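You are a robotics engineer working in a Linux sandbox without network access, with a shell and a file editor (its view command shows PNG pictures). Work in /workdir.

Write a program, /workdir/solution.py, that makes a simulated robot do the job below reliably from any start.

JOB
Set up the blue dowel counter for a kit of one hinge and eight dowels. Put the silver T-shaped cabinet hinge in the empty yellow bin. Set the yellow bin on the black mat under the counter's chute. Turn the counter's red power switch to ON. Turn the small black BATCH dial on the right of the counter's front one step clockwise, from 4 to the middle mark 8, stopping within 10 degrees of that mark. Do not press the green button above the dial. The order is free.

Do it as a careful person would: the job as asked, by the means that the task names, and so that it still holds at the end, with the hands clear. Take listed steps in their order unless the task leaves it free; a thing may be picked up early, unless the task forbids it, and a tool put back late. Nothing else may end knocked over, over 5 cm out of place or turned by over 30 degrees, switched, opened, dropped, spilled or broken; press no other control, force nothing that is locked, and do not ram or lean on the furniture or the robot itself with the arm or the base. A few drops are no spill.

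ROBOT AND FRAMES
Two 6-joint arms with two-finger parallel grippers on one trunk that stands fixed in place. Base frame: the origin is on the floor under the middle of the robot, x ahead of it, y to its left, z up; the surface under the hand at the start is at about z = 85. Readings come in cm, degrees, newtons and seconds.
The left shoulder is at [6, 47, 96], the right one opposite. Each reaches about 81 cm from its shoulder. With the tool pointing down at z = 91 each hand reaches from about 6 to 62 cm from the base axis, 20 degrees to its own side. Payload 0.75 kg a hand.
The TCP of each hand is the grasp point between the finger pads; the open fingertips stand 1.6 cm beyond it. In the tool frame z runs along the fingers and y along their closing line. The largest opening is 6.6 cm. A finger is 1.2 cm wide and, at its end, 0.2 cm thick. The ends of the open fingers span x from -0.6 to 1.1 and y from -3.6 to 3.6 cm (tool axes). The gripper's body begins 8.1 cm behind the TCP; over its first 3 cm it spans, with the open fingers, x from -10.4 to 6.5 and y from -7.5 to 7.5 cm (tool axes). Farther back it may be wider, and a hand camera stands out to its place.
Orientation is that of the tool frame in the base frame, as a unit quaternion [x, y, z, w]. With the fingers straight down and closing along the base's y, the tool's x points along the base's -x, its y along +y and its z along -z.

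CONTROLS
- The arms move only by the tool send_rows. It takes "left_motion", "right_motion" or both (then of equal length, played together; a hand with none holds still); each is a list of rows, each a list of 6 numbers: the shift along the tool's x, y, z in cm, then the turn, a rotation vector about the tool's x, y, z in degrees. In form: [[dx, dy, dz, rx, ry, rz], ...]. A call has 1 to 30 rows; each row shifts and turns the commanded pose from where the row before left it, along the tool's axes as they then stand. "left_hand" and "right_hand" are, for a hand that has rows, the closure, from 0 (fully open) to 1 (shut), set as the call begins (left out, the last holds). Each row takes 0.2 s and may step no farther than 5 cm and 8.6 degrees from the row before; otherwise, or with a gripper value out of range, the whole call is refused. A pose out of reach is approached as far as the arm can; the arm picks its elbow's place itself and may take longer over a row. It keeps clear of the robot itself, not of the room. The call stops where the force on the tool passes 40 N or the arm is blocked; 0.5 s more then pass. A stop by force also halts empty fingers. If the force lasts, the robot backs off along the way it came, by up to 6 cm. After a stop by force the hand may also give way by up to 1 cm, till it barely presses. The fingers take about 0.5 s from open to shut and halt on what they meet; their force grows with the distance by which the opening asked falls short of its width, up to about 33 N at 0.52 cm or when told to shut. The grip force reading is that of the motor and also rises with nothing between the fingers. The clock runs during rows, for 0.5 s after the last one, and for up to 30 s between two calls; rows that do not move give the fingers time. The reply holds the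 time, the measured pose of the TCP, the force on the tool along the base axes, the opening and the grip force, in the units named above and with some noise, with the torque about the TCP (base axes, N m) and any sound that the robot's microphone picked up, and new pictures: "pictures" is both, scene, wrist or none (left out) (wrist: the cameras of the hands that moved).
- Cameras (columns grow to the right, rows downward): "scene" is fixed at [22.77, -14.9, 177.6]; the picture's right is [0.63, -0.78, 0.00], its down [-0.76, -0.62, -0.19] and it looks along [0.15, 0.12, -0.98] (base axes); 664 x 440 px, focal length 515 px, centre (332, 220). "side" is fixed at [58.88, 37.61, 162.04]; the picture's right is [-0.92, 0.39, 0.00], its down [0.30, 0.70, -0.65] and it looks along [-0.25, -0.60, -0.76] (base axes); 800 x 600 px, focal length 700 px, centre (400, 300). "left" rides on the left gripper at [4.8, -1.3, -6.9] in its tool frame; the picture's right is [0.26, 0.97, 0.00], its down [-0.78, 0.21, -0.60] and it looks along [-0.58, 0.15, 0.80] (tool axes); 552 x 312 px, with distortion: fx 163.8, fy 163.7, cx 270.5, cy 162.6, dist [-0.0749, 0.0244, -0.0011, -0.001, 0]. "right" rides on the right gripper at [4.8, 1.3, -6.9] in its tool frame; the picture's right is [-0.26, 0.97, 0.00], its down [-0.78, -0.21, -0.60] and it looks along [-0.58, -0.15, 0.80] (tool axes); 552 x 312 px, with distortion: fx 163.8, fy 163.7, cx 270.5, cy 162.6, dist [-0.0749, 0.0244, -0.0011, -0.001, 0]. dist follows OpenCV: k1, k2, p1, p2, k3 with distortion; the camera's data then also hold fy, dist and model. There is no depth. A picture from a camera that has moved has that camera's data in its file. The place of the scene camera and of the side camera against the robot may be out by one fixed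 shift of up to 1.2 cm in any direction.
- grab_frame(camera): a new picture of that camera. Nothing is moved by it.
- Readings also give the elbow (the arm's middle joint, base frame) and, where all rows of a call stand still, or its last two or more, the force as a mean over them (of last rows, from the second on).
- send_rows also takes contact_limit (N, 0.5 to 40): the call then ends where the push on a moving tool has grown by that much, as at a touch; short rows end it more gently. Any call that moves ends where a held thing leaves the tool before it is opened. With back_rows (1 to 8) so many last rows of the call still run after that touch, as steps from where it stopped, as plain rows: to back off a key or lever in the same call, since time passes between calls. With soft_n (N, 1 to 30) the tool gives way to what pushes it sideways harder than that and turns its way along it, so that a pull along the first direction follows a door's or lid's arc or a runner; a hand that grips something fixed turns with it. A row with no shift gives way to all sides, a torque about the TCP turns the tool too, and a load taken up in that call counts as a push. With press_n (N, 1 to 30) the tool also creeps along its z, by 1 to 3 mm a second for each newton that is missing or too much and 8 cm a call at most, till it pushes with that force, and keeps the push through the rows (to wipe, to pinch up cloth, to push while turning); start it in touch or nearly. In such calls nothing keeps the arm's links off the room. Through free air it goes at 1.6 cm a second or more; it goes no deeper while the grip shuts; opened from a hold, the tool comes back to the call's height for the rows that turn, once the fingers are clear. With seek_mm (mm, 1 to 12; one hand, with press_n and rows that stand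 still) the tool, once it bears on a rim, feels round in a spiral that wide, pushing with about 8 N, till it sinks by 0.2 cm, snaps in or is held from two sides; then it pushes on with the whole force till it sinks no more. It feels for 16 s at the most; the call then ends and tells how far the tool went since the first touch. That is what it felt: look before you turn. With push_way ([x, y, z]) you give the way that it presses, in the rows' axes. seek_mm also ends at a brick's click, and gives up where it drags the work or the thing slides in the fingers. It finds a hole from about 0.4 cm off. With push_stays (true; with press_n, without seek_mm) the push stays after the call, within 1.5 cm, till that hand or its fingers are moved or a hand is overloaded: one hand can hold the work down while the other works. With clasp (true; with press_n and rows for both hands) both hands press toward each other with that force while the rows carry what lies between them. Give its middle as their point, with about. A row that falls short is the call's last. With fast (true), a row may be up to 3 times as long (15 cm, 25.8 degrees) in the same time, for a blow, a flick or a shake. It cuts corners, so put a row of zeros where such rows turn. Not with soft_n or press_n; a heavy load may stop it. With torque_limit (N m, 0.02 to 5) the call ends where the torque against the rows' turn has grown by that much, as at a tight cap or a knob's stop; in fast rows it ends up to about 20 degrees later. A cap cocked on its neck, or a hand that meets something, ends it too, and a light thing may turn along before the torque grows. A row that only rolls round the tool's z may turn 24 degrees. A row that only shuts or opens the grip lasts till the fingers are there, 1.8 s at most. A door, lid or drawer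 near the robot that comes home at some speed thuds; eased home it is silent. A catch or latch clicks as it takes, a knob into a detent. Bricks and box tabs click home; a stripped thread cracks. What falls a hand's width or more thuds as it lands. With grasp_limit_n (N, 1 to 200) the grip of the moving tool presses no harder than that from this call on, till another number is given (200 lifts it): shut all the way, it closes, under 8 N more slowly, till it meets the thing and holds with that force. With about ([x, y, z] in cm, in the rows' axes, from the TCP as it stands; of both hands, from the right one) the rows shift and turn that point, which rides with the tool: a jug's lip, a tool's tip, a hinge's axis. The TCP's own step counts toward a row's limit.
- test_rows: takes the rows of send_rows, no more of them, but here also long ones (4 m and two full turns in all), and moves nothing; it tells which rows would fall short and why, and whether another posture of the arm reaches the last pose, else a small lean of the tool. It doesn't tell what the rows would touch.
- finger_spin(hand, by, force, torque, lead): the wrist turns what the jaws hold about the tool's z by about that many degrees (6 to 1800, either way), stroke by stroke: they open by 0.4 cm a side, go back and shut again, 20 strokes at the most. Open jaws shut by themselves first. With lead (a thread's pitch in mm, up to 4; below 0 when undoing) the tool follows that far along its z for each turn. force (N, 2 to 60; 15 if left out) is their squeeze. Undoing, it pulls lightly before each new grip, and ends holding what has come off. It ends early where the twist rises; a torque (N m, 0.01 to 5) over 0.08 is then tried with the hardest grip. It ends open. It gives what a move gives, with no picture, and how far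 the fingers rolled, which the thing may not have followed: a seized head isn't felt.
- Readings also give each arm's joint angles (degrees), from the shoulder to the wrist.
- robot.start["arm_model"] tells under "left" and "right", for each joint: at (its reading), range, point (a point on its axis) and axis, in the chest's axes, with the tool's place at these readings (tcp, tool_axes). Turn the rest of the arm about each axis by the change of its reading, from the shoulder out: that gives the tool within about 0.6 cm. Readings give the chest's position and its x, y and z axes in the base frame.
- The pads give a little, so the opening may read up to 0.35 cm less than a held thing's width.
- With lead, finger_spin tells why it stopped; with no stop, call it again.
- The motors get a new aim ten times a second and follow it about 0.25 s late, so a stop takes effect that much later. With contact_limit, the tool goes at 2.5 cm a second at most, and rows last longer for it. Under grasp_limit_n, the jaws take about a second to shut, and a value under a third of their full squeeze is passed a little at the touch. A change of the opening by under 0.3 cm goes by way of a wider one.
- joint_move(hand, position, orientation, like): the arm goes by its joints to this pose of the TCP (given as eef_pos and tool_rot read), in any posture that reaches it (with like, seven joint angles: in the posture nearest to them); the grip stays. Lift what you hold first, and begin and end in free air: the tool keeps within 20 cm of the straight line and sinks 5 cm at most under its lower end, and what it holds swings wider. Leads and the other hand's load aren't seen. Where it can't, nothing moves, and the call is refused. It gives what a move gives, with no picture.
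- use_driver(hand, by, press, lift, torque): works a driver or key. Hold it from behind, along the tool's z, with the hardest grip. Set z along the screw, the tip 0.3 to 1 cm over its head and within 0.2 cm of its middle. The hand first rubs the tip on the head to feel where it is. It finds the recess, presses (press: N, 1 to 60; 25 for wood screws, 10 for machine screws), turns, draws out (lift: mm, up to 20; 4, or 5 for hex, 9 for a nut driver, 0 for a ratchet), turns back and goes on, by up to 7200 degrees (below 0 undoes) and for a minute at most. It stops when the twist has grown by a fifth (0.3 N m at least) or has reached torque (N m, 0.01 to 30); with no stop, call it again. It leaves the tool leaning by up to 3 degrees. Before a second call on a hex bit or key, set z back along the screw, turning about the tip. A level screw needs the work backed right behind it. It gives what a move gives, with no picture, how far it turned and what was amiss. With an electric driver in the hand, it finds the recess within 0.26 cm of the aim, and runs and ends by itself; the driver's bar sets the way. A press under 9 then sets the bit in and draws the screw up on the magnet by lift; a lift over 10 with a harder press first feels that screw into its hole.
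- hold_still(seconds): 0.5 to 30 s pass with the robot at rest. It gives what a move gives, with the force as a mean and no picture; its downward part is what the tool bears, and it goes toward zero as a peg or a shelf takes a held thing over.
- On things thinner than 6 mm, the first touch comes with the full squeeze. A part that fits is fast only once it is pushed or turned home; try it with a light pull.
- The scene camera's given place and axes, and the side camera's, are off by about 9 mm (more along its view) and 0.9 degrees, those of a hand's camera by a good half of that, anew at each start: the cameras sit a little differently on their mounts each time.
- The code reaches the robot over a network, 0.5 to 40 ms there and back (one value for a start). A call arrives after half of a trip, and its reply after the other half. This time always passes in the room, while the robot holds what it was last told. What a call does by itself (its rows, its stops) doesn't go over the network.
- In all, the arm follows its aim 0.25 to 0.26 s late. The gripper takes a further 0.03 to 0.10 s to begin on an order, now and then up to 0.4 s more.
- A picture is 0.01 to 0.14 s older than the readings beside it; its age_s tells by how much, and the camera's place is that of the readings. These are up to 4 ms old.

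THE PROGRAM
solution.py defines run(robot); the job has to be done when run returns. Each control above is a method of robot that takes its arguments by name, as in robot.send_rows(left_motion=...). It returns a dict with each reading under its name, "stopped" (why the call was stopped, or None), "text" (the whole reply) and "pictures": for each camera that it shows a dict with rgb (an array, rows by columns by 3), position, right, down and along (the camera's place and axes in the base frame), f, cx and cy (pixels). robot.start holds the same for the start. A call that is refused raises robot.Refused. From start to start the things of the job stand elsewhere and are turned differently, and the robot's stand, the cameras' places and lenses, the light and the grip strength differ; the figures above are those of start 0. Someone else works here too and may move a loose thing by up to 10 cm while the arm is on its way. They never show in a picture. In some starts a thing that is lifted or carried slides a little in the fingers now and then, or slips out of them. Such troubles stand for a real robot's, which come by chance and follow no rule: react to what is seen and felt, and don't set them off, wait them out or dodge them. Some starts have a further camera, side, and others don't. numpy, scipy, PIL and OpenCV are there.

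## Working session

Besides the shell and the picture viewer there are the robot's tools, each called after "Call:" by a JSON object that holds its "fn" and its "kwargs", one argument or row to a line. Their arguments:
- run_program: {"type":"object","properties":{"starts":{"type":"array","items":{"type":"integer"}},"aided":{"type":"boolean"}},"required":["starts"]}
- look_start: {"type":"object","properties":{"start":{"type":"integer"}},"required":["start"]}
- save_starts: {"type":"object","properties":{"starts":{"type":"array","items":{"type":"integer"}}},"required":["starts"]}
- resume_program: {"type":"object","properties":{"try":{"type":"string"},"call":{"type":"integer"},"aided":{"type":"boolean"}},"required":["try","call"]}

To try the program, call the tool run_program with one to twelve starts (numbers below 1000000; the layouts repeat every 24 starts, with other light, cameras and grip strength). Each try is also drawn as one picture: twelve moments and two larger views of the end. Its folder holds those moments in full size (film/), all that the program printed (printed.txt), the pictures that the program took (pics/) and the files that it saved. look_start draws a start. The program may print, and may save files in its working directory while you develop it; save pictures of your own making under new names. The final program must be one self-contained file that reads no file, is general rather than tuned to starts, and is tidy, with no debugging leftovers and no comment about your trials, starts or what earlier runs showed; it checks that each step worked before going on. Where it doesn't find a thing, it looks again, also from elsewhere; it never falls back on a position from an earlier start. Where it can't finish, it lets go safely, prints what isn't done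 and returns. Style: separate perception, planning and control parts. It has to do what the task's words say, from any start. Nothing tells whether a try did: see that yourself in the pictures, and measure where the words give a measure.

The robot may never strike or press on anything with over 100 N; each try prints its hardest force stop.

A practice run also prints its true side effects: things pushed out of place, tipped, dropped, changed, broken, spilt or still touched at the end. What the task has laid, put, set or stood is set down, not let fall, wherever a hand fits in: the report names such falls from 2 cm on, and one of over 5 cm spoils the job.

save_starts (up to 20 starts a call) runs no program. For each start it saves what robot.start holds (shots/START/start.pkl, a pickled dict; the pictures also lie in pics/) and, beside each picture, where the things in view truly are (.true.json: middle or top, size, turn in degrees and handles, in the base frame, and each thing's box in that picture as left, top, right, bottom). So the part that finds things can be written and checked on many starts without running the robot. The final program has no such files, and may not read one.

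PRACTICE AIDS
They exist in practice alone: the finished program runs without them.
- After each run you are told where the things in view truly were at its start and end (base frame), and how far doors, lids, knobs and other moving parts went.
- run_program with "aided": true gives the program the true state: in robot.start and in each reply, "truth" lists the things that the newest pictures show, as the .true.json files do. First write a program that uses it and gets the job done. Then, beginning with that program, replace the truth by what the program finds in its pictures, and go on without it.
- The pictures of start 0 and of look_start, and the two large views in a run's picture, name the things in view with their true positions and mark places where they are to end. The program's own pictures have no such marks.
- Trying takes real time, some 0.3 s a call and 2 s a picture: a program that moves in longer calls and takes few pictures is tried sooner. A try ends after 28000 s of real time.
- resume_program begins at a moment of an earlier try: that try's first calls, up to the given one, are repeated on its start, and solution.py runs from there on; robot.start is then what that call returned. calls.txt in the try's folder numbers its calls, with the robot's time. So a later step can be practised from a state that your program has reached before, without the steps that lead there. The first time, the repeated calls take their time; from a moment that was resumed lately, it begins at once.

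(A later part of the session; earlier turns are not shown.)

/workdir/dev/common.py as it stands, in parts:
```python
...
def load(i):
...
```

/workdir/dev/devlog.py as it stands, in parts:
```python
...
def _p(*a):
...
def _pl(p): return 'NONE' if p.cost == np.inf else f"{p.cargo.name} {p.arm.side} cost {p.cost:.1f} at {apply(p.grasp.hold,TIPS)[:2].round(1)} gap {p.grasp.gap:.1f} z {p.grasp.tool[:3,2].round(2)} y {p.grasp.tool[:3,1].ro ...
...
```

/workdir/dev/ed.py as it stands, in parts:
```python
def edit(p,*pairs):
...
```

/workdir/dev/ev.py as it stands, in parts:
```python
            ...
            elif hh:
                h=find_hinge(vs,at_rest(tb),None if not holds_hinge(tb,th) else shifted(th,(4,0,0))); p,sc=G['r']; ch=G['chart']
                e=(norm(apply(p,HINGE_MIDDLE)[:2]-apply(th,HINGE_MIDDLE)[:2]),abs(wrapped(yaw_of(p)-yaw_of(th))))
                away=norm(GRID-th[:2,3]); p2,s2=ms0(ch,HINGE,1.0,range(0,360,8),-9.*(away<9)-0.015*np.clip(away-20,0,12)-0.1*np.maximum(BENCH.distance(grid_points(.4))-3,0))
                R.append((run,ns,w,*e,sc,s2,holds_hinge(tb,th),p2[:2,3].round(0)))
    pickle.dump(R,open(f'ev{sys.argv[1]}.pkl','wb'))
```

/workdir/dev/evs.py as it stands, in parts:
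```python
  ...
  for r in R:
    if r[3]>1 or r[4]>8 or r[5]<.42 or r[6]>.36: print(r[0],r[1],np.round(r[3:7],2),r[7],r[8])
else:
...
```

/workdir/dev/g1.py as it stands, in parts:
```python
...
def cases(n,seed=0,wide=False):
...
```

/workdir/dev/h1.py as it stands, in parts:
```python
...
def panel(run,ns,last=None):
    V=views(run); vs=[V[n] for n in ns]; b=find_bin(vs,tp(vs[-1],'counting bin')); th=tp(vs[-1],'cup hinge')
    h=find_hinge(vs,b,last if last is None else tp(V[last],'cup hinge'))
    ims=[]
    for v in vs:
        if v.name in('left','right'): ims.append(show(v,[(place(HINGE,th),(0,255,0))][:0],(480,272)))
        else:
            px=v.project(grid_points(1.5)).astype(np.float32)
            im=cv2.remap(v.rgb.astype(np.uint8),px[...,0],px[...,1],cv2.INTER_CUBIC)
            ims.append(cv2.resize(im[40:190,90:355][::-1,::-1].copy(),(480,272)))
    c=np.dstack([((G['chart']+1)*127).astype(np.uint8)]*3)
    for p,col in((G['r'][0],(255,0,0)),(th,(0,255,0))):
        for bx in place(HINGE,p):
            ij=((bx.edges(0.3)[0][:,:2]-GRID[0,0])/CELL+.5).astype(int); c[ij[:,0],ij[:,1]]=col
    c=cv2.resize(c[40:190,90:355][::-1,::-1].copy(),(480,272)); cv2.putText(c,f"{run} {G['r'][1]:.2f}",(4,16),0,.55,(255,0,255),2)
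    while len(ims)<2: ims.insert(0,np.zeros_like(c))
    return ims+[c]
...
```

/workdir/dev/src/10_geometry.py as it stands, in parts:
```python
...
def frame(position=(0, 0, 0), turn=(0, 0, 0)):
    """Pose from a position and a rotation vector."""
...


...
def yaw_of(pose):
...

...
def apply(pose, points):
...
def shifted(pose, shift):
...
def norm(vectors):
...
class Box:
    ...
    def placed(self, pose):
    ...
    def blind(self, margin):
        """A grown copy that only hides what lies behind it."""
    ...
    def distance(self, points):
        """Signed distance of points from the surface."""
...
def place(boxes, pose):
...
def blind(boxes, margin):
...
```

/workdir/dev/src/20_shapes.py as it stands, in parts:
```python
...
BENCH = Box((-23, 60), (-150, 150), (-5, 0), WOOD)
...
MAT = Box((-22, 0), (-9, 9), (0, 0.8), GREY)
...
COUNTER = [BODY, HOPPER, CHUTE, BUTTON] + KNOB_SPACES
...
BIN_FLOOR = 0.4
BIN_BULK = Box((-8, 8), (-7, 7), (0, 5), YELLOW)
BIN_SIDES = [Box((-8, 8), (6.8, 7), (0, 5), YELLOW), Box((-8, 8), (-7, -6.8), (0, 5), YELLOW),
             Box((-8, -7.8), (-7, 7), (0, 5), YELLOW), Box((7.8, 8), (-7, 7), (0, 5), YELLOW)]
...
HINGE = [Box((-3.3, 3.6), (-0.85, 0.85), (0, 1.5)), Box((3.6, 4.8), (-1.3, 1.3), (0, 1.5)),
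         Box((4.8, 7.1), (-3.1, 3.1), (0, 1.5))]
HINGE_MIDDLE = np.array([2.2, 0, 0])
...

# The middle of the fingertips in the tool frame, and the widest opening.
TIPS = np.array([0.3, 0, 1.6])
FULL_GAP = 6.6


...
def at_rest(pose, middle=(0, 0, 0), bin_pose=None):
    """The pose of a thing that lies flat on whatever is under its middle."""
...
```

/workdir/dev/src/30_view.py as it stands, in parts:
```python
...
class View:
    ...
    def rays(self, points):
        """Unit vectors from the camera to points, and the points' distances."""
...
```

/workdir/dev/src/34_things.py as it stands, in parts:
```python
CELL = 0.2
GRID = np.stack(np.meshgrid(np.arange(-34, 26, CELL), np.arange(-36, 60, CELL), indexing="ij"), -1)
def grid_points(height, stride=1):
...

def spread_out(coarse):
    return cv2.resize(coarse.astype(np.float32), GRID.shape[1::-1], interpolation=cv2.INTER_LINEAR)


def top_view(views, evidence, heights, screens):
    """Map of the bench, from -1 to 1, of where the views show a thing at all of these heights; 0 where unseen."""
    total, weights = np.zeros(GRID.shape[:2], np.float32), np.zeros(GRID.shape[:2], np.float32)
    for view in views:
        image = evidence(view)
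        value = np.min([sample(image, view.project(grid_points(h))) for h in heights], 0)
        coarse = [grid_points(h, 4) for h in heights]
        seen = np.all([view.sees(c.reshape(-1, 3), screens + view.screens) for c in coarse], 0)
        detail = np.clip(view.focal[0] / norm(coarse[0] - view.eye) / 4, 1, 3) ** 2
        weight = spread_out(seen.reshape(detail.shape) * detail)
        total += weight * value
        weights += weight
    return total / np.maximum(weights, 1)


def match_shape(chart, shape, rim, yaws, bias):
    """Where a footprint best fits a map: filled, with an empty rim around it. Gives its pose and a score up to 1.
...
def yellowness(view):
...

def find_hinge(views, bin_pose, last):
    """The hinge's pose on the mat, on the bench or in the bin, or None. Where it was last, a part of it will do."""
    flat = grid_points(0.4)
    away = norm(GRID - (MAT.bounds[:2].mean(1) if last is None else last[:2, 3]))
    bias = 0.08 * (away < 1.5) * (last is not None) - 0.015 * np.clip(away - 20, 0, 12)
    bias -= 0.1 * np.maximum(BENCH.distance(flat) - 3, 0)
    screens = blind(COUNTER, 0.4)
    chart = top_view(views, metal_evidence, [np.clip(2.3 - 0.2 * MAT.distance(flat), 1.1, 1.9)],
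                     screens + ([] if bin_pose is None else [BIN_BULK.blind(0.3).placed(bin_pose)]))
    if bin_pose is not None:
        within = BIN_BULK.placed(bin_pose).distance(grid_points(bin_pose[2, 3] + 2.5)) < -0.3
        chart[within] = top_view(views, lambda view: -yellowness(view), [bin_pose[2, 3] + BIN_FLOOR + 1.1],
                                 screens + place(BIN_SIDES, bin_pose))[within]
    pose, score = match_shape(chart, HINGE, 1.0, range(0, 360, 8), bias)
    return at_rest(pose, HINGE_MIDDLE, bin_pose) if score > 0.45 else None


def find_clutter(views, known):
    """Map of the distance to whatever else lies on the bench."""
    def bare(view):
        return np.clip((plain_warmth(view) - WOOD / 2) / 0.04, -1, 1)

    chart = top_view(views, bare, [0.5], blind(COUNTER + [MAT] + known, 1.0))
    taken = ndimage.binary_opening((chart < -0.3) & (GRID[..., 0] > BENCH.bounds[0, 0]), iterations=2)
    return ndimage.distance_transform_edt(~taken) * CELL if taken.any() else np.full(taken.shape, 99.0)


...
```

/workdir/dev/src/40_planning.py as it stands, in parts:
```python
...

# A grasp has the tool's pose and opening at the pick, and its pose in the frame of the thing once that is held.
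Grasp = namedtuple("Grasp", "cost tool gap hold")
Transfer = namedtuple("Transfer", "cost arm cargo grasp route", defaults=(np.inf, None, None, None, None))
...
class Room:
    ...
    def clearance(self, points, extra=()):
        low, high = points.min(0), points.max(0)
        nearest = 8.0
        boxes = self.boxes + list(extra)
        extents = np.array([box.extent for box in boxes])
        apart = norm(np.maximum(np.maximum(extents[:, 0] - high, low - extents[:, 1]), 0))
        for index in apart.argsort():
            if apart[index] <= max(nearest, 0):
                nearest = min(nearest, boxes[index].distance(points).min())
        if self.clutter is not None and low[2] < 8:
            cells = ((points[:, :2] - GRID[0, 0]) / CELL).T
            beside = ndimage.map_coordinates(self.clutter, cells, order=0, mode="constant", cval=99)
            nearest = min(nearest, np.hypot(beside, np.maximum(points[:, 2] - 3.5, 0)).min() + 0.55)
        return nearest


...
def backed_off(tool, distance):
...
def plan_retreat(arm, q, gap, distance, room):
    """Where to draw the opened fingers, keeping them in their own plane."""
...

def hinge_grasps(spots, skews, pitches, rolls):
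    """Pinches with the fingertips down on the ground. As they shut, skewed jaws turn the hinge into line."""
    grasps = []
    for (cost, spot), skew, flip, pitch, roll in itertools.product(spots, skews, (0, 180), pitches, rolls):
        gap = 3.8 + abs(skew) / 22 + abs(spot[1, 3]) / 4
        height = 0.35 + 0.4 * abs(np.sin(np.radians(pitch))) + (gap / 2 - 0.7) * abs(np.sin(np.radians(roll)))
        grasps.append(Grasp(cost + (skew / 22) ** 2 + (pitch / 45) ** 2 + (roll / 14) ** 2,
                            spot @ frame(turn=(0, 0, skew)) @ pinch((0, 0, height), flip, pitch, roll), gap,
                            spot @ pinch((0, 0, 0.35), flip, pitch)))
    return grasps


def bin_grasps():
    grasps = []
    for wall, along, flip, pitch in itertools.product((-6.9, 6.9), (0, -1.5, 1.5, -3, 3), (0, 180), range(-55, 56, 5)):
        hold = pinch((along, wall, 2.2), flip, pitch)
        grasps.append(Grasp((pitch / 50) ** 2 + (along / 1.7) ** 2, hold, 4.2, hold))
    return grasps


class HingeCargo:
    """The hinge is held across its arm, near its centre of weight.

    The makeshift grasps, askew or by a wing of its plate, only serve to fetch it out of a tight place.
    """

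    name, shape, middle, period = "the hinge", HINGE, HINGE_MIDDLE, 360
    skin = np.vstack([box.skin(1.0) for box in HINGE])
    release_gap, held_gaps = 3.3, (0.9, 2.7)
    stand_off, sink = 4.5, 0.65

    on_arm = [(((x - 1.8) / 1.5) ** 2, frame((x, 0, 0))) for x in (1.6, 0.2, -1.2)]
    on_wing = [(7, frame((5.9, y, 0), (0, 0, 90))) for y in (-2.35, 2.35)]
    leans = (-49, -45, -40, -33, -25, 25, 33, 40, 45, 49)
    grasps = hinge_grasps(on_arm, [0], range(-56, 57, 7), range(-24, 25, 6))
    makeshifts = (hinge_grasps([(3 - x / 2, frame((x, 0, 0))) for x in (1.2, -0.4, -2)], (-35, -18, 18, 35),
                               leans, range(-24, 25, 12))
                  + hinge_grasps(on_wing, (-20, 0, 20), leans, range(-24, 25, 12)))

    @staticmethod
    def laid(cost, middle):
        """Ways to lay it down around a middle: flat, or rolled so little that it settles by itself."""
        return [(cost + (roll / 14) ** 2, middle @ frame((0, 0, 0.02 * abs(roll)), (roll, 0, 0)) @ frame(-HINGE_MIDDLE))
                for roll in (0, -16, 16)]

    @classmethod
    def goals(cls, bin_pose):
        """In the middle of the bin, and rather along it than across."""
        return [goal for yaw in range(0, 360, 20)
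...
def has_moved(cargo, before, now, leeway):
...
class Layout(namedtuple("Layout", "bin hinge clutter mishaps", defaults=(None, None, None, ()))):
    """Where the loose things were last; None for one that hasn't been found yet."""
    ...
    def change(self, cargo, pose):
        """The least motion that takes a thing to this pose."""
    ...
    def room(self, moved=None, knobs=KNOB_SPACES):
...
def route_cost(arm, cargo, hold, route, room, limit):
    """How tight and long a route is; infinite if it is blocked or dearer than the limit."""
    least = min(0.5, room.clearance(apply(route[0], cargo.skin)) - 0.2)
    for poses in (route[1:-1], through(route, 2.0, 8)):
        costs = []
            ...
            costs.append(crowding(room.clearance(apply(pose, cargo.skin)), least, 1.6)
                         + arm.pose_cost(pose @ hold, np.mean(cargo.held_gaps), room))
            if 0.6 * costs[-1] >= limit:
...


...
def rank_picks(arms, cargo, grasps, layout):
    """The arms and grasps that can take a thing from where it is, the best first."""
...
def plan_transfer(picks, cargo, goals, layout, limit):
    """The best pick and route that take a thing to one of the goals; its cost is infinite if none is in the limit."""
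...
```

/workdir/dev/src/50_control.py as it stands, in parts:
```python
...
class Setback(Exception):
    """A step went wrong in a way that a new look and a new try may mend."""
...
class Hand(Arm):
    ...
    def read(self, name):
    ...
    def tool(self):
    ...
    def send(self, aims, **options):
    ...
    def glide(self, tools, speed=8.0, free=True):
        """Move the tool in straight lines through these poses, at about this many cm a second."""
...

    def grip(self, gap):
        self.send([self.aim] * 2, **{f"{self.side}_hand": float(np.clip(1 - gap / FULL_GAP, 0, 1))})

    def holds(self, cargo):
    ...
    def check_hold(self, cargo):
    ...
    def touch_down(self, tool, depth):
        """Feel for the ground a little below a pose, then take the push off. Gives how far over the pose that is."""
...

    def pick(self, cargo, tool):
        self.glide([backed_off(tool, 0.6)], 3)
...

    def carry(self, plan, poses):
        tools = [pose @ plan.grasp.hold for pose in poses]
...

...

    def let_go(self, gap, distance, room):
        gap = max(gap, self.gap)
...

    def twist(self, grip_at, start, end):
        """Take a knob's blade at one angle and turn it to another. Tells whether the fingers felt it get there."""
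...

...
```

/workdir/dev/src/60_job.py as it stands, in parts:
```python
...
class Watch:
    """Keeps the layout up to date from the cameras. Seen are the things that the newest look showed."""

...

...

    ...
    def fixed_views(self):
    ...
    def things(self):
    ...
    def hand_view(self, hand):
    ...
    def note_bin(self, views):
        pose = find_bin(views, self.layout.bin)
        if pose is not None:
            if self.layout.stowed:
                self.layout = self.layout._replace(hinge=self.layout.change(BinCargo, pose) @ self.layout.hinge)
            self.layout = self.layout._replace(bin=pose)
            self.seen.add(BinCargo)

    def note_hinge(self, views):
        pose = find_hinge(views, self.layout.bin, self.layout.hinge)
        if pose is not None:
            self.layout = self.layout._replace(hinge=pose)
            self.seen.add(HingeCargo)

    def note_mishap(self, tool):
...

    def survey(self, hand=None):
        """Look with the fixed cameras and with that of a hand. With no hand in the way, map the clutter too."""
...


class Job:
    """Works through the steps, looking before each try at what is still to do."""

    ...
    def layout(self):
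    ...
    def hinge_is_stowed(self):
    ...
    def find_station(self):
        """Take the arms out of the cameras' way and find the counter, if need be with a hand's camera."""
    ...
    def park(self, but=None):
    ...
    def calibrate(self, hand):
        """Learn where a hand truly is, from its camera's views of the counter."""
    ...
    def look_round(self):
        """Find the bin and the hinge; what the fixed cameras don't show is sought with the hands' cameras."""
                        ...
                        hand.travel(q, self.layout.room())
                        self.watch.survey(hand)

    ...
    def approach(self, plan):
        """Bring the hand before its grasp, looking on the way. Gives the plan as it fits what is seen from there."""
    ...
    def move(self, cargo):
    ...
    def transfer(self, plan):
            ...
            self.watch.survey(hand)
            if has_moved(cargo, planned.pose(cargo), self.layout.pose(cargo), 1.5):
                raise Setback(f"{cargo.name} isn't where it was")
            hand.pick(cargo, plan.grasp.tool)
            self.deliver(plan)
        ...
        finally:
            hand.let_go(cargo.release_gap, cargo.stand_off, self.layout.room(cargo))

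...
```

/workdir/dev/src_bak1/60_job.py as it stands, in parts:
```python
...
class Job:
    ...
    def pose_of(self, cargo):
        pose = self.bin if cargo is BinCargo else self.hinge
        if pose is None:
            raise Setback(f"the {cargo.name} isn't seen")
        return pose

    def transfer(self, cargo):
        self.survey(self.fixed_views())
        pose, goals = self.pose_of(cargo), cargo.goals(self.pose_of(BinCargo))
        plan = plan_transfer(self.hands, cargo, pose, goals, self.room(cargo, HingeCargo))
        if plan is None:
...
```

View /workdir/dev/m0.jpg

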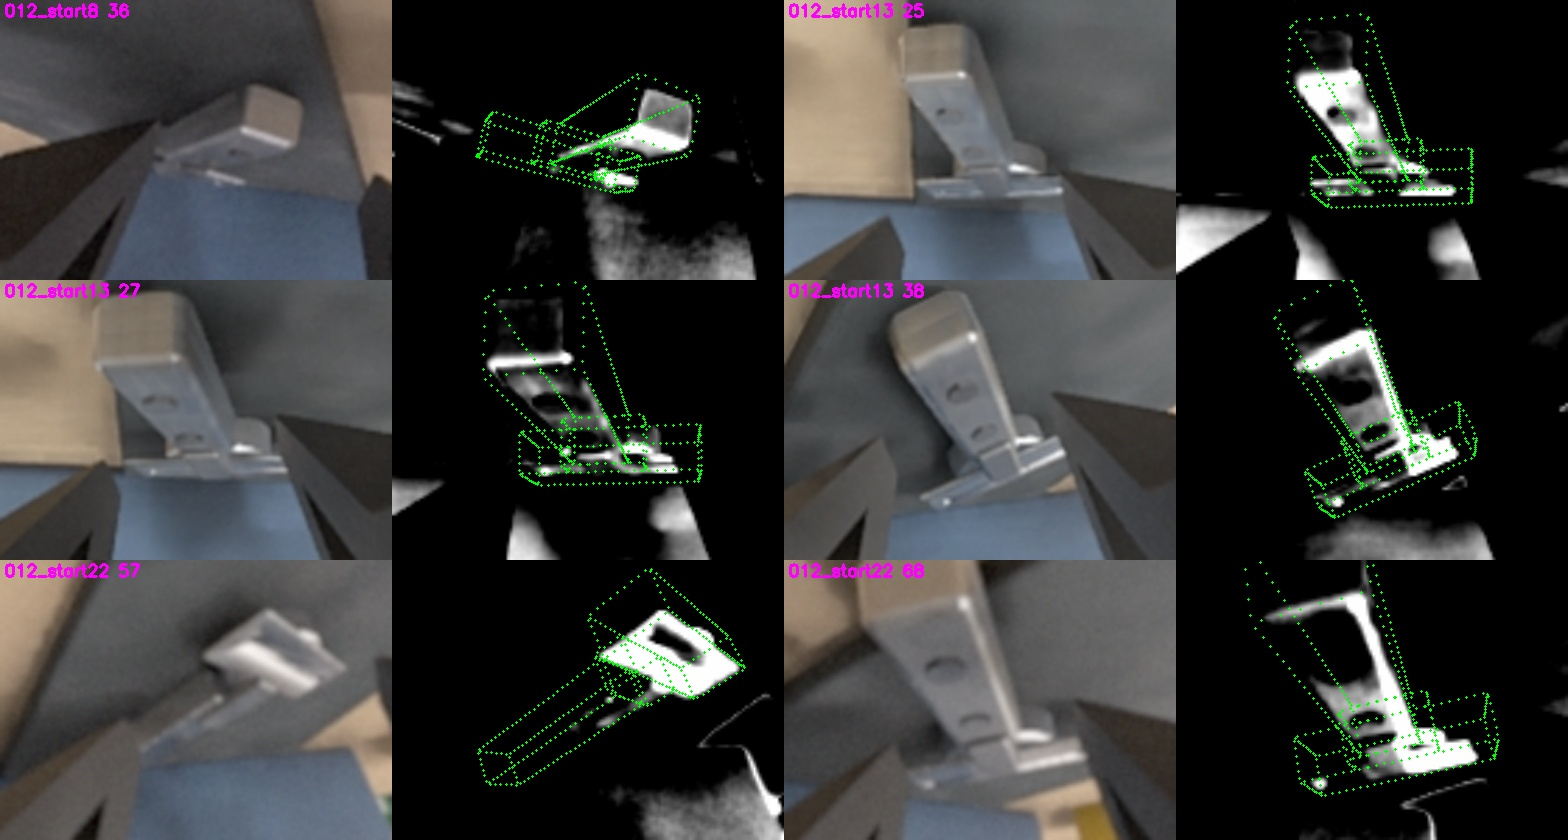

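```bash
cd /workdir/dev; export OMP_NUM_THREADS=1 OPENBLAS_NUM_THREADS=1; rm -rf src_bak3; cp -r src src_bak3; cat ed.py; cat > e.py <<'E'
from ed import edit
edit('src/34_things.py',
('''    """Map of the bench, from -1 to 1, of where the views show a thing at all of these heights; 0 where unseen."""
''','''    """Map of the bench, from -1 to 1, of where the views show a thing at all of these heights; 0 where unseen.

    A near view counts more than a far one, and a grazing one hardly at all.
    """
'''),
('''        detail = np.clip(view.focal[0] / norm(coarse[0] - view.eye) / 4, 1, 3) ** 2
        weight = spread_out(seen.reshape(detail.shape) * detail)
''','''        rays, distance = view.rays(coarse[0])
        detail = np.clip(view.focal[0] / distance / 4, 1, 3) * np.clip((-rays[..., 2] - 0.42) / 0.25, 0, 1)
        weight = spread_out(seen.reshape(detail.shape) * detail ** 2)
'''),
(('def find_hinge','def find_clutter'),'''def chart_metal(views, bin_pose):
    """Map of where metal shows on the mat, on the bench and in the bin."""
    screens = blind(COUNTER, 0.4)
    chart = top_view(views, metal_evidence, [np.clip(2.3 - 0.2 * MAT.distance(grid_points(0.4)), 1.1, 1.9)],
                     screens + ([] if bin_pose is None else [BIN_BULK.blind(0.3).placed(bin_pose)]))
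    if bin_pose is not None:
        within = BIN_BULK.placed(bin_pose).distance(grid_points(bin_pose[2, 3] + 2.5)) < -0.3
        chart[within] = top_view(views, lambda view: -yellowness(view), [bin_pose[2, 3] + BIN_FLOOR + 1.1],
                                 screens + place(BIN_SIDES, bin_pose))[within]
    return chart


def find_hinge(chart, bin_pose, last):
    """The hinge's pose on a map of metal, or None. Where it was last, a part of it will do."""
    away = norm(GRID - (MAT.bounds[:2].mean(1) if last is None else last[:2, 3]))
    bias = 0.08 * (away < 1.5) * (last is not None) - 0.015 * np.clip(away - 20, 0, 12)
    bias -= 0.1 * np.maximum(BENCH.distance(grid_points(0.4)) - 3, 0)
    pose, score = match_shape(chart, HINGE, 1.0, range(0, 360, 8), bias)
    return at_rest(pose, HINGE_MIDDLE, bin_pose) if score > 0.45 else None


def hinge_is_gone(chart, pose):
    """Whether the place of the hinge is seen to be empty, rather than hidden."""
    spine = apply(pose, np.linspace((-3, 0, 0), (7, 0, 0), 40))
    return look_up(chart, spine, 0).mean() < -0.35


'''),
('''def spread_out''','''def look_up(chart, points, outside):
    cells = ((points[:, :2] - GRID[0, 0]) / CELL).T
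    return ndimage.map_coordinates(chart, cells, order=0, mode="constant", cval=outside)


def spread_out'''))
edit('src/40_planning.py',
('''            cells = ((points[:, :2] - GRID[0, 0]) / CELL).T
            beside = ndimage.map_coordinates(self.clutter, cells, order=0, mode="constant", cval=99)
''','''            beside = look_up(self.clutter, points, 99)
'''))
edit('src/60_job.py',
('''Seen are the things that the newest look showed."""''','''Seen are the things whose places it can vouch for."""'''),
('''        if pose is not None:
            if self.layout.stowed:
                self.layout = self.layout._replace(hinge=self.layout.change(BinCargo, pose) @ self.layout.hinge)
            self.layout = self.layout._replace(bin=pose)
            self.seen.add(BinCargo)
''','''        if pose is None:
            self.seen.discard(BinCargo)
            return
        if self.layout.stowed:
            self.layout = self.layout._replace(hinge=self.layout.change(BinCargo, pose) @ self.layout.hinge)
        self.layout = self.layout._replace(bin=pose)
        self.seen.add(BinCargo)
'''),
('''        pose = find_hinge(views, self.layout.bin, self.layout.hinge)
        if pose is not None:
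            self.layout = self.layout._replace(hinge=pose)
            self.seen.add(HingeCargo)
''','''        chart = chart_metal(views, self.layout.bin)
        pose = find_hinge(chart, self.layout.bin, self.layout.hinge)
        if pose is not None:
            self.layout = self.layout._replace(hinge=pose)
            self.seen.add(HingeCargo)
        elif HingeCargo in self.seen and hinge_is_gone(chart, self.layout.hinge):
            self.seen.remove(HingeCargo)
'''),
(('    def survey','class Job'),'''    def survey(self):
        """Look afresh with the fixed cameras, while no hand is in their way."""
        views, self.seen = self.fixed_views(), set()
        self.note_bin(views)
        self.note_hinge(views)
        self.layout = self.layout._replace(clutter=find_clutter(views, self.things()))

    def glance(self, hand):
        """Look with the fixed cameras and with that of a hand."""
        views = self.fixed_views() + [self.hand_view(hand)]
        self.note_bin(views)
        self.note_hinge(views)


'''),
('''            if has_moved(cargo, planned.pose(cargo), self.layout.pose(cargo), 1.5):''',
 '''            if cargo not in self.watch.seen or has_moved(cargo, planned.pose(cargo), self.layout.pose(cargo), 1.5):'''))
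s=open('src/60_job.py').read().replace('self.watch.survey(hand)','self.watch.glance(hand)'); open('src/60_job.py','w').write(s)
E
python e.py; python build.py; sed -i 's/find_hinge(vs,at_rest(tb),/find_hinge(chart_metal(vs,at_rest(tb)),at_rest(tb),/; s/holds_hinge(tb,th),p2\[:2,3\].round(0)))/holds_hinge(tb,th),p2[:2,3].round(0),look_up(ch,apply(th,np.linspace((-3,0,0),(7,0,0),40)),0).mean()))/' ev.py; sed -i 's/find_hinge(vs,b,/find_hinge(chart_metal(vs,b),b,/' h1.py; sed -i "s/r\[7\],r\[8\])/r[7],r[8],round(float(r[9]),2))/; s/r\[6\]>.36:/r[6]>.38 or r[9]<0:/" evs.py
time (python ev.py 0 hinge '0[01][128]*' & python ev.py 1 hinge '0[01][128]*'; wait); python evs.py hinge
```

```text
def edit(p,*pairs):
    s=open(p).read()
    for a,b in pairs:
        if isinstance(a,tuple):
            i=s.index(a[0]); j=s.index(a[1],i) if a[1] else len(s); s=s[:i]+b+s[j:]
        else:
            assert s.count(a)==1,(p,a,s.count(a)); s=s.replace(a,b)
    open(p,'w').write(s)
1728 lines
wrist 0 inbin 0 99 err [ 0.28 12.93 19.41 20.21] sc [0.21 0.21 0.24 0.71] 2nd [0.21 0.25 0.28 0.3 ]
wrist 0 inbin 1 47 err [ 0.22  0.6   6.49 11.  ] sc [0.4  0.42 0.55 0.75] 2nd [0.26 0.33 0.37 0.38]
wrist 1 inbin 0 315 err [ 0.25 12.94 44.52 44.55] sc [0.15 0.16 0.21 0.65] 2nd [0.23 0.28 0.32 0.4 ]
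wrist 1 inbin 1 59 err [0.24 0.48 0.58 1.14] sc [0.49 0.51 0.63 0.76] 2nd [0.27 0.32 0.39 0.4 ]
008_start54 [39, 40] [0.41 0.5  0.3  0.19] False [-10.  47.] 0.35
008_start54 [62] [  6.1  179.5    0.42   0.28] True [-21.   6.] 0.56
008_start58 [20, 21] [ 3.07 21.5   0.44  0.28] False [-26.  17.] -0.64
008_start66 [15, 16] [ 5.28 79.    0.5   0.24] False [-25.  -6.] -0.64
011_start58 [39, 40] [0.3 0.  0.5 0.3] False [-25.  -5.] -0.14
011_start87 [39, 40] [1.29 2.   0.69 0.37] True [-18.  46.] 0.02
011_start87 [41, 42, 43] [1.14 2.   0.61 0.29] True [-18.  46.] 0.15
011_start87 [44, 45, 46] [0.36 0.   0.78 0.4 ] True [-11.  46.] 0.92
011_start87 [47, 48, 49] [0.36 0.   0.8  0.39] True [-10.  46.] 0.96
012_start1 [50, 51] [0.36 1.   0.41 0.29] False [-11.  12.] 0.28
012_start1 [68] [12.93 86.5   0.22  0.22] False [-26.  -7.] -0.5
012_start1 [69, 70] [11.79  5.    0.16  0.16] False [-24.  -1.] 0.0
012_start1 [71, 72] [20.86 85.    0.2   0.2 ] False [-15.  16.] 0.49
012_start1 [73, 74] [4.455e+01 1.775e+02 1.500e-01 1.500e-01] False [-19.  46.] -0.24
012_start1 [75, 76] [17.43 86.5   0.17  0.17] False [-22.  -4.] 0.14
012_start1 [77, 78] [12.94 85.    0.21  0.21] False [-26.  -7.] -0.48
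012_start1 [79, 80] [12.94 85.    0.21  0.21] False [-26.  -7.] -0.48
012_start1 [81, 82] [ 9.41 14.5   0.19  0.18] False [-26.   1.] 0.0
012_start1 [83, 84] [ 8.92 92.5   0.18  0.15] False [-19.  46.] 0.0
012_start1 [85, 86] [19.27  6.5   0.19  0.19] False [-25. -11.] -0.08
012_start1 [87, 88] [4.452e+01 1.790e+02 1.700e-01 1.700e-01] False [-19.  46.] -0.02
012_start1 [89, 90] [12.93 86.5   0.21  0.21] False [-26.  -7.] -0.51
012_start1 [91, 92] [12.94 85.    0.22  0.22] False [-26.  -7.] -0.51
012_start1 [93, 94] [12.94 85.    0.21  0.21] False [-26.  -7.] -0.5
012_start1 [95, 96] [12.94 85.    0.21  0.21] False [-26.  -7.] -0.49
012_start1 [97] [12.94 85.    0.21  0.21] False [-26.  -7.] -0.51
012_start1 [98, 99] [11.86  6.5   0.16  0.16] False [-24.  -1.] 0.0
012_start1 [100, 101] [20.73 84.5   0.21  0.21] False [-15.  16.] 0.54
012_start1 [102, 103] [4.455e+01 1.775e+02 1.500e-01 1.500e-01] False [-19.  46.] -0.35
012_start1 [104, 105] [17.43 86.5   0.16  0.16] False [-22.  -4.] 0.15
012_start1 [106, 107] [12.94 85.    0.21  0.21] False [-26.  -7.] -0.47
012_start1 [108, 109] [12.94 85.    0.21  0.21] False [-26.  -7.] -0.5
012_start1 [110, 111] [10.01 22.5   0.18  0.18] False [-26.   1.] 0.0
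012_start1 [112, 113] [ 8.96 89.5   0.17  0.15] False [-19.  46.] 0.0
012_start1 [114, 115] [19.09  4.5   0.21  0.21] False [-26. -11.] -0.09
012_start1 [116, 117] [4.452e+01 1.790e+02 1.700e-01 1.700e-01] False [-19.  46.] 0.01
012_start1 [118, 119] [12.94 85.    0.21  0.21] False [-26.  -7.] -0.51
012_start1 [120, 121] [13.12 85.    0.23  0.23] False [-26.  -7.] -0.51
012_start1 [122, 123] [12.94 85.    0.21  0.21] False [-26.  -7.] -0.5
012_start1 [124, 125] [12.94 85.    0.22  0.22] False [-26.  -7.] -0.49
012_start1 [126] [12.94 85.    0.21  0.21] False [-26.  -7.] -0.51
012_start1 [127, 128] [11.86  6.5   0.16  0.16] False [-24.  -1.] 0.0
012_start1 [129, 130] [20.95 83.    0.2   0.2 ] False [-15.  16.] 0.49
012_start1 [131, 132] [4.455e+01 1.775e+02 1.500e-01 1.500e-01] False [-19.  46.] -0.3
012_start1 [133, 134] [17.43 86.5   0.17  0.17] False [-22.  -4.] 0.14
012_start1 [135, 136] [12.93 86.5   0.2   0.2 ] False [-26.  -7.] -0.46
012_start1 [137, 138] [12.94 85.    0.21  0.21] False [-26.  -7.] -0.49
012_start1 [139, 140] [ 9.64 13.    0.19  0.19] False [-25.   2.] 0.0
012_start1 [141, 142] [ 9.01 91.    0.16  0.15] False [-19.  46.] 0.0
012_start1 [143, 144] [19.27  6.5   0.21  0.21] False [-25. -11.] -0.05
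012_start1 [145, 146] [4.452e+01 1.790e+02 1.700e-01 1.700e-01] False [-19.  46.] -0.01
012_start1 [147, 148] [12.93 86.5   0.22  0.22] False [-26.  -7.] -0.51
012_start1 [149, 150] [12.88 83.    0.19  0.19] False [-26.  -7.] -0.5
012_start1 [151, 152] [12.94 85.    0.21  0.21] False [-26.  -7.] -0.49
012_start1 [153, 154] [12.94 85.    0.21  0.21] False [-26.  -7.] -0.49
012_start1 [155] [12.94 85.    0.21  0.21] False [-26.  -7.] -0.51
012_start1 [156, 157] [11.17  5.    0.15  0.15] False [-25.  -1.] 0.0
012_start1 [158, 159] [20.86 85.    0.22  0.22] False [-15.  16.] 0.49
012_start1 [160, 161] [4.455e+01 1.775e+02 1.500e-01 1.500e-01] False [-19.  46.] -0.3
012_start1 [162, 163] [15.96 54.5   0.17  0.17] False [-17.  12.] 0.22
012_start1 [164, 165] [12.94 85.    0.21  0.21] False [-26.  -7.] -0.47
012_start1 [166, 167] [12.94 85.    0.21  0.21] False [-26.  -7.] -0.49
012_start1 [168, 169] [ 9.58 11.5   0.19  0.19] False [-25.   2.] 0.0
012_start1 [170, 171] [ 9.15 91.    0.16  0.15] False [-19.  46.] 0.0
012_start1 [172, 173] [19.27  6.5   0.21  0.21] False [-25. -11.] -0.08
012_start1 [174, 175] [4.452e+01 1.790e+02 1.700e-01 1.700e-01] False [-19.  46.] -0.01
012_start1 [176, 177] [12.93 86.5   0.21  0.21] False [-26.  -7.] -0.51
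012_start1 [178, 179] [12.94 85.    0.22  0.22] False [-26.  -7.] -0.51
012_start1 [180, 181] [12.94 85.    0.21  0.21] False [-26.  -7.] -0.49
012_start1 [182, 183] [12.94 85.    0.21  0.21] False [-26.  -7.] -0.49
012_start8 [25, 26] [0.36 0.   0.35 0.16] False [-12.  -2.] 0.23
012_start8 [27, 28] [0.36 1.5  0.25 0.15] False [-19.  -5.] 0.24
012_start8 [33, 34] [0.44 2.5  0.25 0.16] False [-25.  14.] 0.2
012_start8 [35, 36] [0.36 1.   0.22 0.15] False [21. 47.] 0.07
008_start56 [24] [0.37 2.   0.78 0.38] True [-10.  47.] 0.98
008_start56 [27, 28] [0.1  2.   0.72 0.39] True [-10.  47.] 0.99
008_start62 [18, 19] [0.1  0.   0.68 0.4 ] False [-25.  11.] 0.99
011_start66 [44, 45, 46] [0.32 0.   0.39 0.15] False [-21.  13.] -0.16
011_start88 [34] [11.   86.5   0.4   0.27] True [-21.  -6.] 0.53
011_start93 [24, 25, 26] [ 1.27 11.5   0.56  0.24] False [-26.  10.] -0.51
012_start13 [3] [0.13 1.5  0.4  0.23] False [-13. -26.] 0.58
012_start13 [21] [0.13 1.5  0.4  0.23] False [-13. -26.] 0.58
012_start13 [22, 23] [0.13 1.5  0.38 0.23] False [-16. -26.] 0.5
012_start13 [24, 25] [0.13 0.5  0.31 0.23] False [-13. -26.] 0.36
012_start13 [26, 27] [ 3.45 62.5   0.18  0.23] False [-13. -26.] 0.2
012_start13 [30] [0.36 0.5  0.27 0.2 ] False [ -0. -29.] 0.14
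012_start13 [33, 34] [0.22 1.   0.37 0.22] False [-12. -26.] 0.32
012_start13 [35, 36] [0.36 0.5  0.38 0.27] False [  1. -29.] 0.34
012_start13 [37, 38] [0.35 1.   0.24 0.22] False [  1. -29.] 0.03
012_start13 [52, 53] [ 1.62 13.    0.76  0.29] False [-25.   4.] 0.06
012_start13 [54, 55] [0.78 4.   0.36 0.33] False [-22.  -2.] 0.65
012_start22 [23] [19.41 63.    0.24  0.22] False [-26.  -4.] 0.0
012_start22 [26, 27] [0.28 3.   0.32 0.21] False [-26.   2.] 0.21
012_start22 [28, 29] [0.11 0.5  0.34 0.22] False [-26.  -4.] 0.1
012_start22 [30] [19.34 64.5   0.23  0.22] False [-26.  -4.] 0.0
012_start22 [33, 34] [0.28 3.   0.29 0.21] False [-26.   1.] 0.13
012_start22 [35, 36] [0.11 0.5  0.31 0.22] False [-26.  -4.] 0.01
012_start22 [37] [19.41 63.    0.23  0.22] False [-26.  -4.] 0.0
012_start22 [40, 41] [0.28 3.   0.33 0.21] False [-26.   1.] 0.23
012_start22 [42, 43] [0.11 0.5  0.33 0.22] False [-26.  -4.] 0.04
012_start22 [44] [19.41 63.    0.24  0.22] False [-26.  -4.] 0.0
012_start22 [47, 48] [0.28 3.   0.31 0.21] False [-26.   1.] 0.17
012_start22 [49, 50] [0.11 0.5  0.34 0.21] False [-26.  -4.] 0.05
012_start22 [51] [19.34 64.5   0.23  0.22] False [-26.  -4.] 0.0
012_start22 [54, 55] [ 22.62 103.5    0.17   0.17] False [-0. 14.] 0.03
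012_start22 [56, 57] [19.41 63.    0.23  0.21] False [-26.  -4.] 0.01
012_start22 [58, 59] [19.41 63.    0.23  0.22] False [-26.  -4.] 0.0
012_start22 [60] [18.   29.5   0.23  0.24] False [-15. -27.] 0.14
012_start22 [63, 64] [0.25 4.   0.25 0.24] False [-14. -27.] 0.26
012_start22 [65, 66] [0.42 1.   0.26 0.23] False [-26.  -4.] 0.27
012_start22 [67, 68] [18.1  31.    0.23  0.23] False [-26.  -4.] -0.21
012_start22 [89] [ 20.21 108.     0.23   0.23] False [-26.  -4.] 0.34
012_start22 [92, 93] [0.2  1.   0.39 0.18] False [-0. 14.] 0.66
real	5m45.063s
user	11m17.200s
sys	0m3.992s
```

```bash
cd /workdir/dev; export OMP_NUM_THREADS=1 OPENBLAS_NUM_THREADS=1; cat > g3.py <<'E'
from g1 import *
H=HingeCargo
def fam2(xs,skews,rolls,leans=H.leans):
    return hinge_grasps([(0,frame((x,0,0))) for x in xs],skews,leans,rolls)
F=dict(plain=H.grasps, s35=fam2((1.2,-.4,-2),(-35,-18,18,35),(-12,0,12)), s35r=fam2((1.2,-.4,-2),(-35,-18,18,35),(-24,24)), s48=fam2((-.4,-2),(-48,48),(-12,0,12)),
  wing=hinge_grasps([(0,frame((5.7,y,0),(0,0,90))) for y in(-1.9,1.9)],(0,),H.leans,(0,)), wings=hinge_grasps([(0,frame((5.7,y,0),(0,0,90))) for y in(-1.9,1.9)],(-20,20),H.leans,(0,)))
C=cases(360,1); R=[]
for i,arms,b,h in C[int(sys.argv[1])::2]:
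    if h[0,3]<-12: R.append((i,h,dict(plain=0))); continue
    res={}
    for k,G_ in F.items():
        p=rank_picks(arms,H,G_,Layout(None,h)); res[k]=round(float(p[0][0]),0) if p else 99
        if k=='plain' and res[k]<14: break
    R.append((i,h,res))
pickle.dump(R,open(f'g3_{sys.argv[1]}.pkl','wb'))
E
time (python g3.py 0 & python g3.py 1; wait); python - <<'E'
import pickle,numpy as np
R=pickle.load(open('/workdir/dev/g3_0.pkl','rb'))+pickle.load(open('/workdir/dev/g3_1.pkl','rb'))
for ks in (['plain'],['plain','s35'],['plain','s35','s35r'],['plain','s35','s48'],['plain','s35','wing'],['plain','s35','wing','wings'],['plain','s35','s48','s35r']):
    print(ks,[sum(min(r[2].get(k,99) for k in ks)>t for r in R) for t in (14,25,50)],len(R))
for i,h,r in R:
    if min(r['plain'],r.get('s35',99))>25: print(i,h[:2,3].round(1),round(np.degrees(np.arctan2(h[1,0],h[0,0]))),r)
E
```

```text
['plain'] [81, 70, 69] 360
['plain', 's35'] [47, 36, 36] 360
['plain', 's35', 's35r'] [24, 19, 19] 360
['plain', 's35', 's48'] [40, 31, 31] 360
['plain', 's35', 'wing'] [47, 36, 36] 360
['plain', 's35', 'wing', 'wings'] [12, 10, 10] 360
['plain', 's35', 's48', 's35r'] [21, 16, 16] 360
6 [-7.2  2.7] 165 {'plain': 99, 's35': 99, 's35r': 99, 's48': 99, 'wing': 99, 'wings': 99}
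20 [-7.6 -2.8] -85 {'plain': 99, 's35': 99, 's35r': 8.0, 's48': 99, 'wing': 99, 'wings': 3.0}
14 [-8.2 -0.5] -118 {'plain': 99, 's35': 99, 's35r': 22.0, 's48': 99, 'wing': 99, 'wings': 2.0}
20 [-5.1 -8. ] 122 {'plain': 99, 's35': 99, 's35r': 99, 's48': 14.0, 'wing': 99, 'wings': 5.0}
6 [-6.4 -2.4] 103 {'plain': 99, 's35': 99, 's35r': 99, 's48': 10.0, 'wing': 99, 'wings': 99}
2 [-7.2 -1.7] 133 {'plain': 99, 's35': 99, 's35r': 99, 's48': 99, 'wing': 99, 'wings': 9.0}
6 [-6.3  2.9] 86 {'plain': 99, 's35': 99, 's35r': 99, 's48': 99, 'wing': 99, 'wings': 16.0}
10 [-6.6  2.9] 114 {'plain': 99, 's35': 99, 's35r': 99, 's48': 99, 'wing': 99, 'wings': 2.0}
14 [-8.6  1.4] -152 {'plain': 99, 's35': 99, 's35r': 11.0, 's48': 99, 'wing': 99, 'wings': 2.0}
18 [-9.8 -1.6] -109 {'plain': 99, 's35': 99, 's35r': 9.0, 's48': 99, 'wing': 99, 'wings': 2.0}
0 [-3.5  7.2] -129 {'plain': 99, 's35': 99, 's35r': 99, 's48': 99, 'wing': 99, 'wings': 19.0}
6 [-6.6  1.6] 116 {'plain': 99, 's35': 99, 's35r': 99, 's48': 99, 'wing': 99, 'wings': 99}
2 [-4.8  1.7] -172 {'plain': 99, 's35': 99, 's35r': 99, 's48': 99, 'wing': 99, 'wings': 11.0}
10 [-7.3  1.4] 160 {'plain': 99, 's35': 99, 's35r': 15.0, 's48': 99, 'wing': 99, 'wings': 5.0}
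0 [-6.7  3.5] -140 {'plain': 99, 's35': 99, 's35r': 99, 's48': 99, 'wing': 99, 'wings': 5.0}
10 [-5.3  5.7] -114 {'plain': 99, 's35': 99, 's35r': 99, 's48': 12.0, 'wing': 99, 'wings': 99}
14 [-8.6  1.2] -139 {'plain': 99, 's35': 99, 's35r': 18.0, 's48': 99, 'wing': 99, 'wings': 2.0}
22 [-9.  0.] 117 {'plain': 99, 's35': 99, 's35r': 8.0, 's48': 99, 'wing': 99, 'wings': 2.0}
2 [-4.6  5.1] -136 {'plain': 99, 's35': 99, 's35r': 99, 's48': 99, 'wing': 99, 'wings': 99}
10 [-8.4 -1.6] -58 {'plain': 99, 's35': 99, 's35r': 10.0, 's48': 99, 'wing': 99, 'wings': 2.0}
1 [-4.1 -6.7] 106 {'plain': 99, 's35': 99, 's35r': 14.0, 's48': 14.0, 'wing': 99, 'wings': 99}
9 [-7.2 -0. ] -166 {'plain': 99, 's35': 99, 's35r': 11.0, 's48': 99, 'wing': 99, 'wings': 3.0}
19 [-6.7  1.6] 142 {'plain': 99, 's35': 99, 's35r': 99, 's48': 99, 'wing': 99, 'wings': 99}
23 [-5.8 -3.7] -79 {'plain': 99, 's35': 99, 's35r': 13.0, 's48': 99, 'wing': 99, 'wings': 3.0}
17 [-8.8 -0.8] -112 {'plain': 99, 's35': 99, 's35r': 9.0, 's48': 99, 'wing': 99, 'wings': 2.0}
19 [-4.4 -0.4] 123 {'plain': 99, 's35': 99, 's35r': 99, 's48': 99, 'wing': 99, 'wings': 99}
5 [-9.   0.6] 110 {'plain': 99, 's35': 99, 's35r': 10.0, 's48': 99, 'wing': 99, 'wings': 2.0}
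17 [-5.1  5.8] -143 {'plain': 99, 's35': 99, 's35r': 99, 's48': 99, 'wing': 99, 'wings': 5.0}
9 [-8.3 -1.1] 162 {'plain': 99, 's35': 99, 's35r': 7.0, 's48': 99, 'wing': 99, 'wings': 6.0}
1 [-4.3 -5.8] -93 {'plain': 99, 's35': 99, 's35r': 12.0, 's48': 99, 'wing': 99, 'wings': 2.0}
1 [-4.  -3.2] 160 {'plain': 99, 's35': 99, 's35r': 99, 's48': 99, 'wing': 99, 'wings': 11.0}
19 [-11.4   1.6] -140 {'plain': 99, 's35': 99, 's35r': 6.0, 's48': 11.0, 'wing': 99, 'wings': 2.0}
19 [-4.9 -0.1] 105 {'plain': 99, 's35': 99, 's35r': 99, 's48': 99, 'wing': 99, 'wings': 99}
19 [-6.9  0.9] 156 {'plain': 99, 's35': 99, 's35r': 17.0, 's48': 99, 'wing': 99, 'wings': 99}
3 [-7.6  2.4] 109 {'plain': 99, 's35': 99, 's35r': 99, 's48': 99, 'wing': 99, 'wings': 2.0}
19 [-6.5 -0.6] -84 {'plain': 99, 's35': 99, 's35r': 99, 's48': 99, 'wing': 99, 'wings': 5.0}
real	0m48.497s
user	1m32.662s
sys	0m0.152s
```

```bash
cd /workdir/dev; export OMP_NUM_THREADS=1 OPENBLAS_NUM_THREADS=1; cat > e.py <<'E'
from ed import edit
edit('src/40_planning.py',
('''# A grasp has the tool's pose and opening at the pick, and its pose in the frame of the thing once that is held.
Grasp = namedtuple("Grasp", "cost tool gap hold")''','''# A grasp has the tool's pose, opening and squeeze at the pick, and its pose in the frame of the thing once it holds.
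Grasp = namedtuple("Grasp", "cost tool gap squeeze hold")'''),
('def hinge_grasps(spots, skews, pitches, rolls):','def hinge_grasps(spots, skews, pitches, rolls, width=3.8, squeeze=FIRM):'),
('gap = 3.8 + abs(skew) / 22 + abs(spot[1, 3]) / 4','gap = width + abs(skew) / 22'),
('flip, pitch, roll), gap,\n','flip, pitch, roll), gap, squeeze,\n'),
('hold, 4.2, hold))','hold, 4.2, FIRM, hold))'),
(('    on_wing = ','    @staticmethod\n    def laid'),'''    on_tail = [(3 - x / 2, frame((x, 0, 0))) for x in (1.2, -0.4, -2)]
    on_wing = [(12, frame((5.7, y, 0), (0, 0, 90))) for y in (-1.9, 1.9)]
    leans = (-49, -45, -40, -33, -25, 25, 33, 40, 45, 49)
    grasps = hinge_grasps(on_arm, [0], range(-56, 57, 7), range(-24, 25, 6))
    makeshifts = (hinge_grasps(on_tail, (-35, -18, 18, 35), leans, range(-24, 25, 12))
                  + hinge_grasps(on_wing, (-20, -10, 0, 10, 20), leans, [0], 5.2, GENTLE))

'''),
('release_gap, held_gaps = 3.3, (0.9, 2.7)','release_gap, held_gaps = 3.3, (0.9, 3.6)'),
('np.mean(cargo.held_gaps), room))','np.mean(cargo.held_gaps) - 0.3, room))'))
edit('src/20_shapes.py',
('''# The middle of the fingertips in the tool frame, and the widest opening.
TIPS = np.array([0.3, 0, 1.6])
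FULL_GAP = 6.6
''','''# The middle of the fingertips in the tool frame, the widest opening, and limits of the squeeze in newtons.
TIPS = np.array([0.3, 0, 1.6])
FULL_GAP = 6.6
GENTLE, FIRM = 7.5, 200
'''))
edit('src/50_control.py',
('''    def grip(self, gap):
        self.send([self.aim] * 2, **{f"{self.side}_hand": float(np.clip(1 - gap / FULL_GAP, 0, 1))})
''','''    def grip(self, gap, squeeze=FIRM):
        closure = float(np.clip(1 - gap / FULL_GAP, 0, 1))
        self.send([self.aim] * 2, grasp_limit_n=squeeze, **{f"{self.side}_hand": closure})
'''),
(('    def pick','    def carry'),'''    def pick(self, cargo, grasp):
        """Take hold of a thing. Slanting jaws leave the ground as they close, so they go down again halfway."""
        self.glide([backed_off(grasp.tool, 0.6)], 3)
        if self.touch_down(grasp.tool, cargo.sink) > 0.9:
            raise Setback(f"the fingers don't get down beside {cargo.name}")
        halfway = 2.4
        rise = abs(grasp.tool[2, 1]) * (grasp.gap - halfway) / 2
        if rise > 0.25:
            self.grip(halfway, GENTLE)
            self.touch_down(shifted(grasp.tool, (0, 0, -rise)), cargo.sink)
        self.grip(0, grasp.squeeze)
        self.check_hold(cargo)

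'''),
(('    def let_go','    def twist'),'''    def let_go(self, cargo, room):
        gap = max(cargo.release_gap, self.gap + 1.2 * self.holds(cargo))
        self.grip(gap)
        self.glide([plan_retreat(self, self.q, gap, cargo.stand_off, room)], 5)

'''))
edit('src/60_job.py',
('hand.pick(cargo, plan.grasp.tool)','hand.pick(cargo, plan.grasp)'),
('hand.let_go(cargo.release_gap, cargo.stand_off, self.layout.room(cargo))','hand.let_go(cargo, self.layout.room(cargo))'))
E
python e.py; cat > stress.py <<'E'
def _stress(robot):
    job = Job(robot); job.find_station(); job.look_round()
    for hand in job.hands: job.calibrate(hand)
    rng = np.random.default_rng(int(np.sum(robot.start['pictures']['scene']['rgb'], dtype=np.int64)) % 9999)
    for n in range(3):
        try:
            job.park(); job.look_round(); old = job.layout.hinge
            if HingeCargo not in job.watch.seen: break
            picks = rank_picks(job.hands, HingeCargo, HingeCargo.grasps + HingeCargo.makeshifts, job.layout)
            plan = Transfer()
            for _ in range(150):
                goal = frame((rng.uniform(-10, -4), rng.uniform(-6, 5), .8), (0, 0, rng.uniform(0, 360)))
                if apply(goal, HingeCargo.skin)[:, 0].max() > -1 or rank_picks(job.hands, HingeCargo, HingeCargo.grasps, Layout(None, goal)): continue
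                plan = plan_transfer(picks, HingeCargo, [(0, goal)], job.layout, 36)
                if plan.route: break
            _p(' HIDE', _pl(plan))
            if not plan.route: break
            job.park(but=plan.arm); plan = job.approach(plan)
            if plan.cost < np.inf: job.transfer(plan)
            job.watch.layout = job.layout._replace(hinge=old)
        except Setback as s: print('hide', s)
        for _ in range(4):
            try:
                job.park(); job.look_round()
                if HingeCargo not in job.watch.seen: job.park(); return
                if job.layout.hinge[0, 3] < -13 or job.hinge_is_stowed(): break
                _p(' FETCH'); job.move(HingeCargo)
            except Setback as s: print('fetch', s)
    job.park()
_run = _stress
E
cat > stress2.py <<'E'
# makeshift grasps in the open: pick with a random makeshift, lay at a halt
def _stress(robot):
    job = Job(robot); job.find_station(); job.look_round()
    for hand in job.hands: job.calibrate(hand)
    rng = np.random.default_rng(int(np.sum(robot.start['pictures']['scene']['rgb'], dtype=np.int64)) % 9999)
    for n in range(6):
        try:
            job.park(); job.look_round()
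            if HingeCargo not in job.watch.seen: break
            fam = [g for g in HingeCargo.makeshifts if -g.hold[2, 2] < .8 and (g.squeeze == GENTLE if n % 2 else abs(g.tool[2, 1]) > .3)]
            picks = rank_picks(job.hands, HingeCargo, [g._replace(cost=rng.uniform(0, 12)) for g in fam], job.layout._replace(mishaps=()))
            h = job.layout.hinge; y = apply(h, HINGE_MIDDLE)[1]
            goals = [g for d in (-30, 0, 30) for g in HingeCargo.laid(0, frame((-16, -3 if y > 0 else 3, .8), (0, 0, yaw_of(h) + d)))]
            plan = plan_transfer(picks, HingeCargo, goals, job.layout, 40)
            _p(' HIDE', _pl(plan))
            if not plan.route: continue
            job.park(but=plan.arm); plan = job.approach(plan)
            if plan.cost < np.inf: job.transfer(plan)
        except Setback as s: print('hide', s)
    job.park(); job.look_round(); job.park()
_run = _stress
E
python build.py devlog.py stress2.py
```

```text
1826 lines
```

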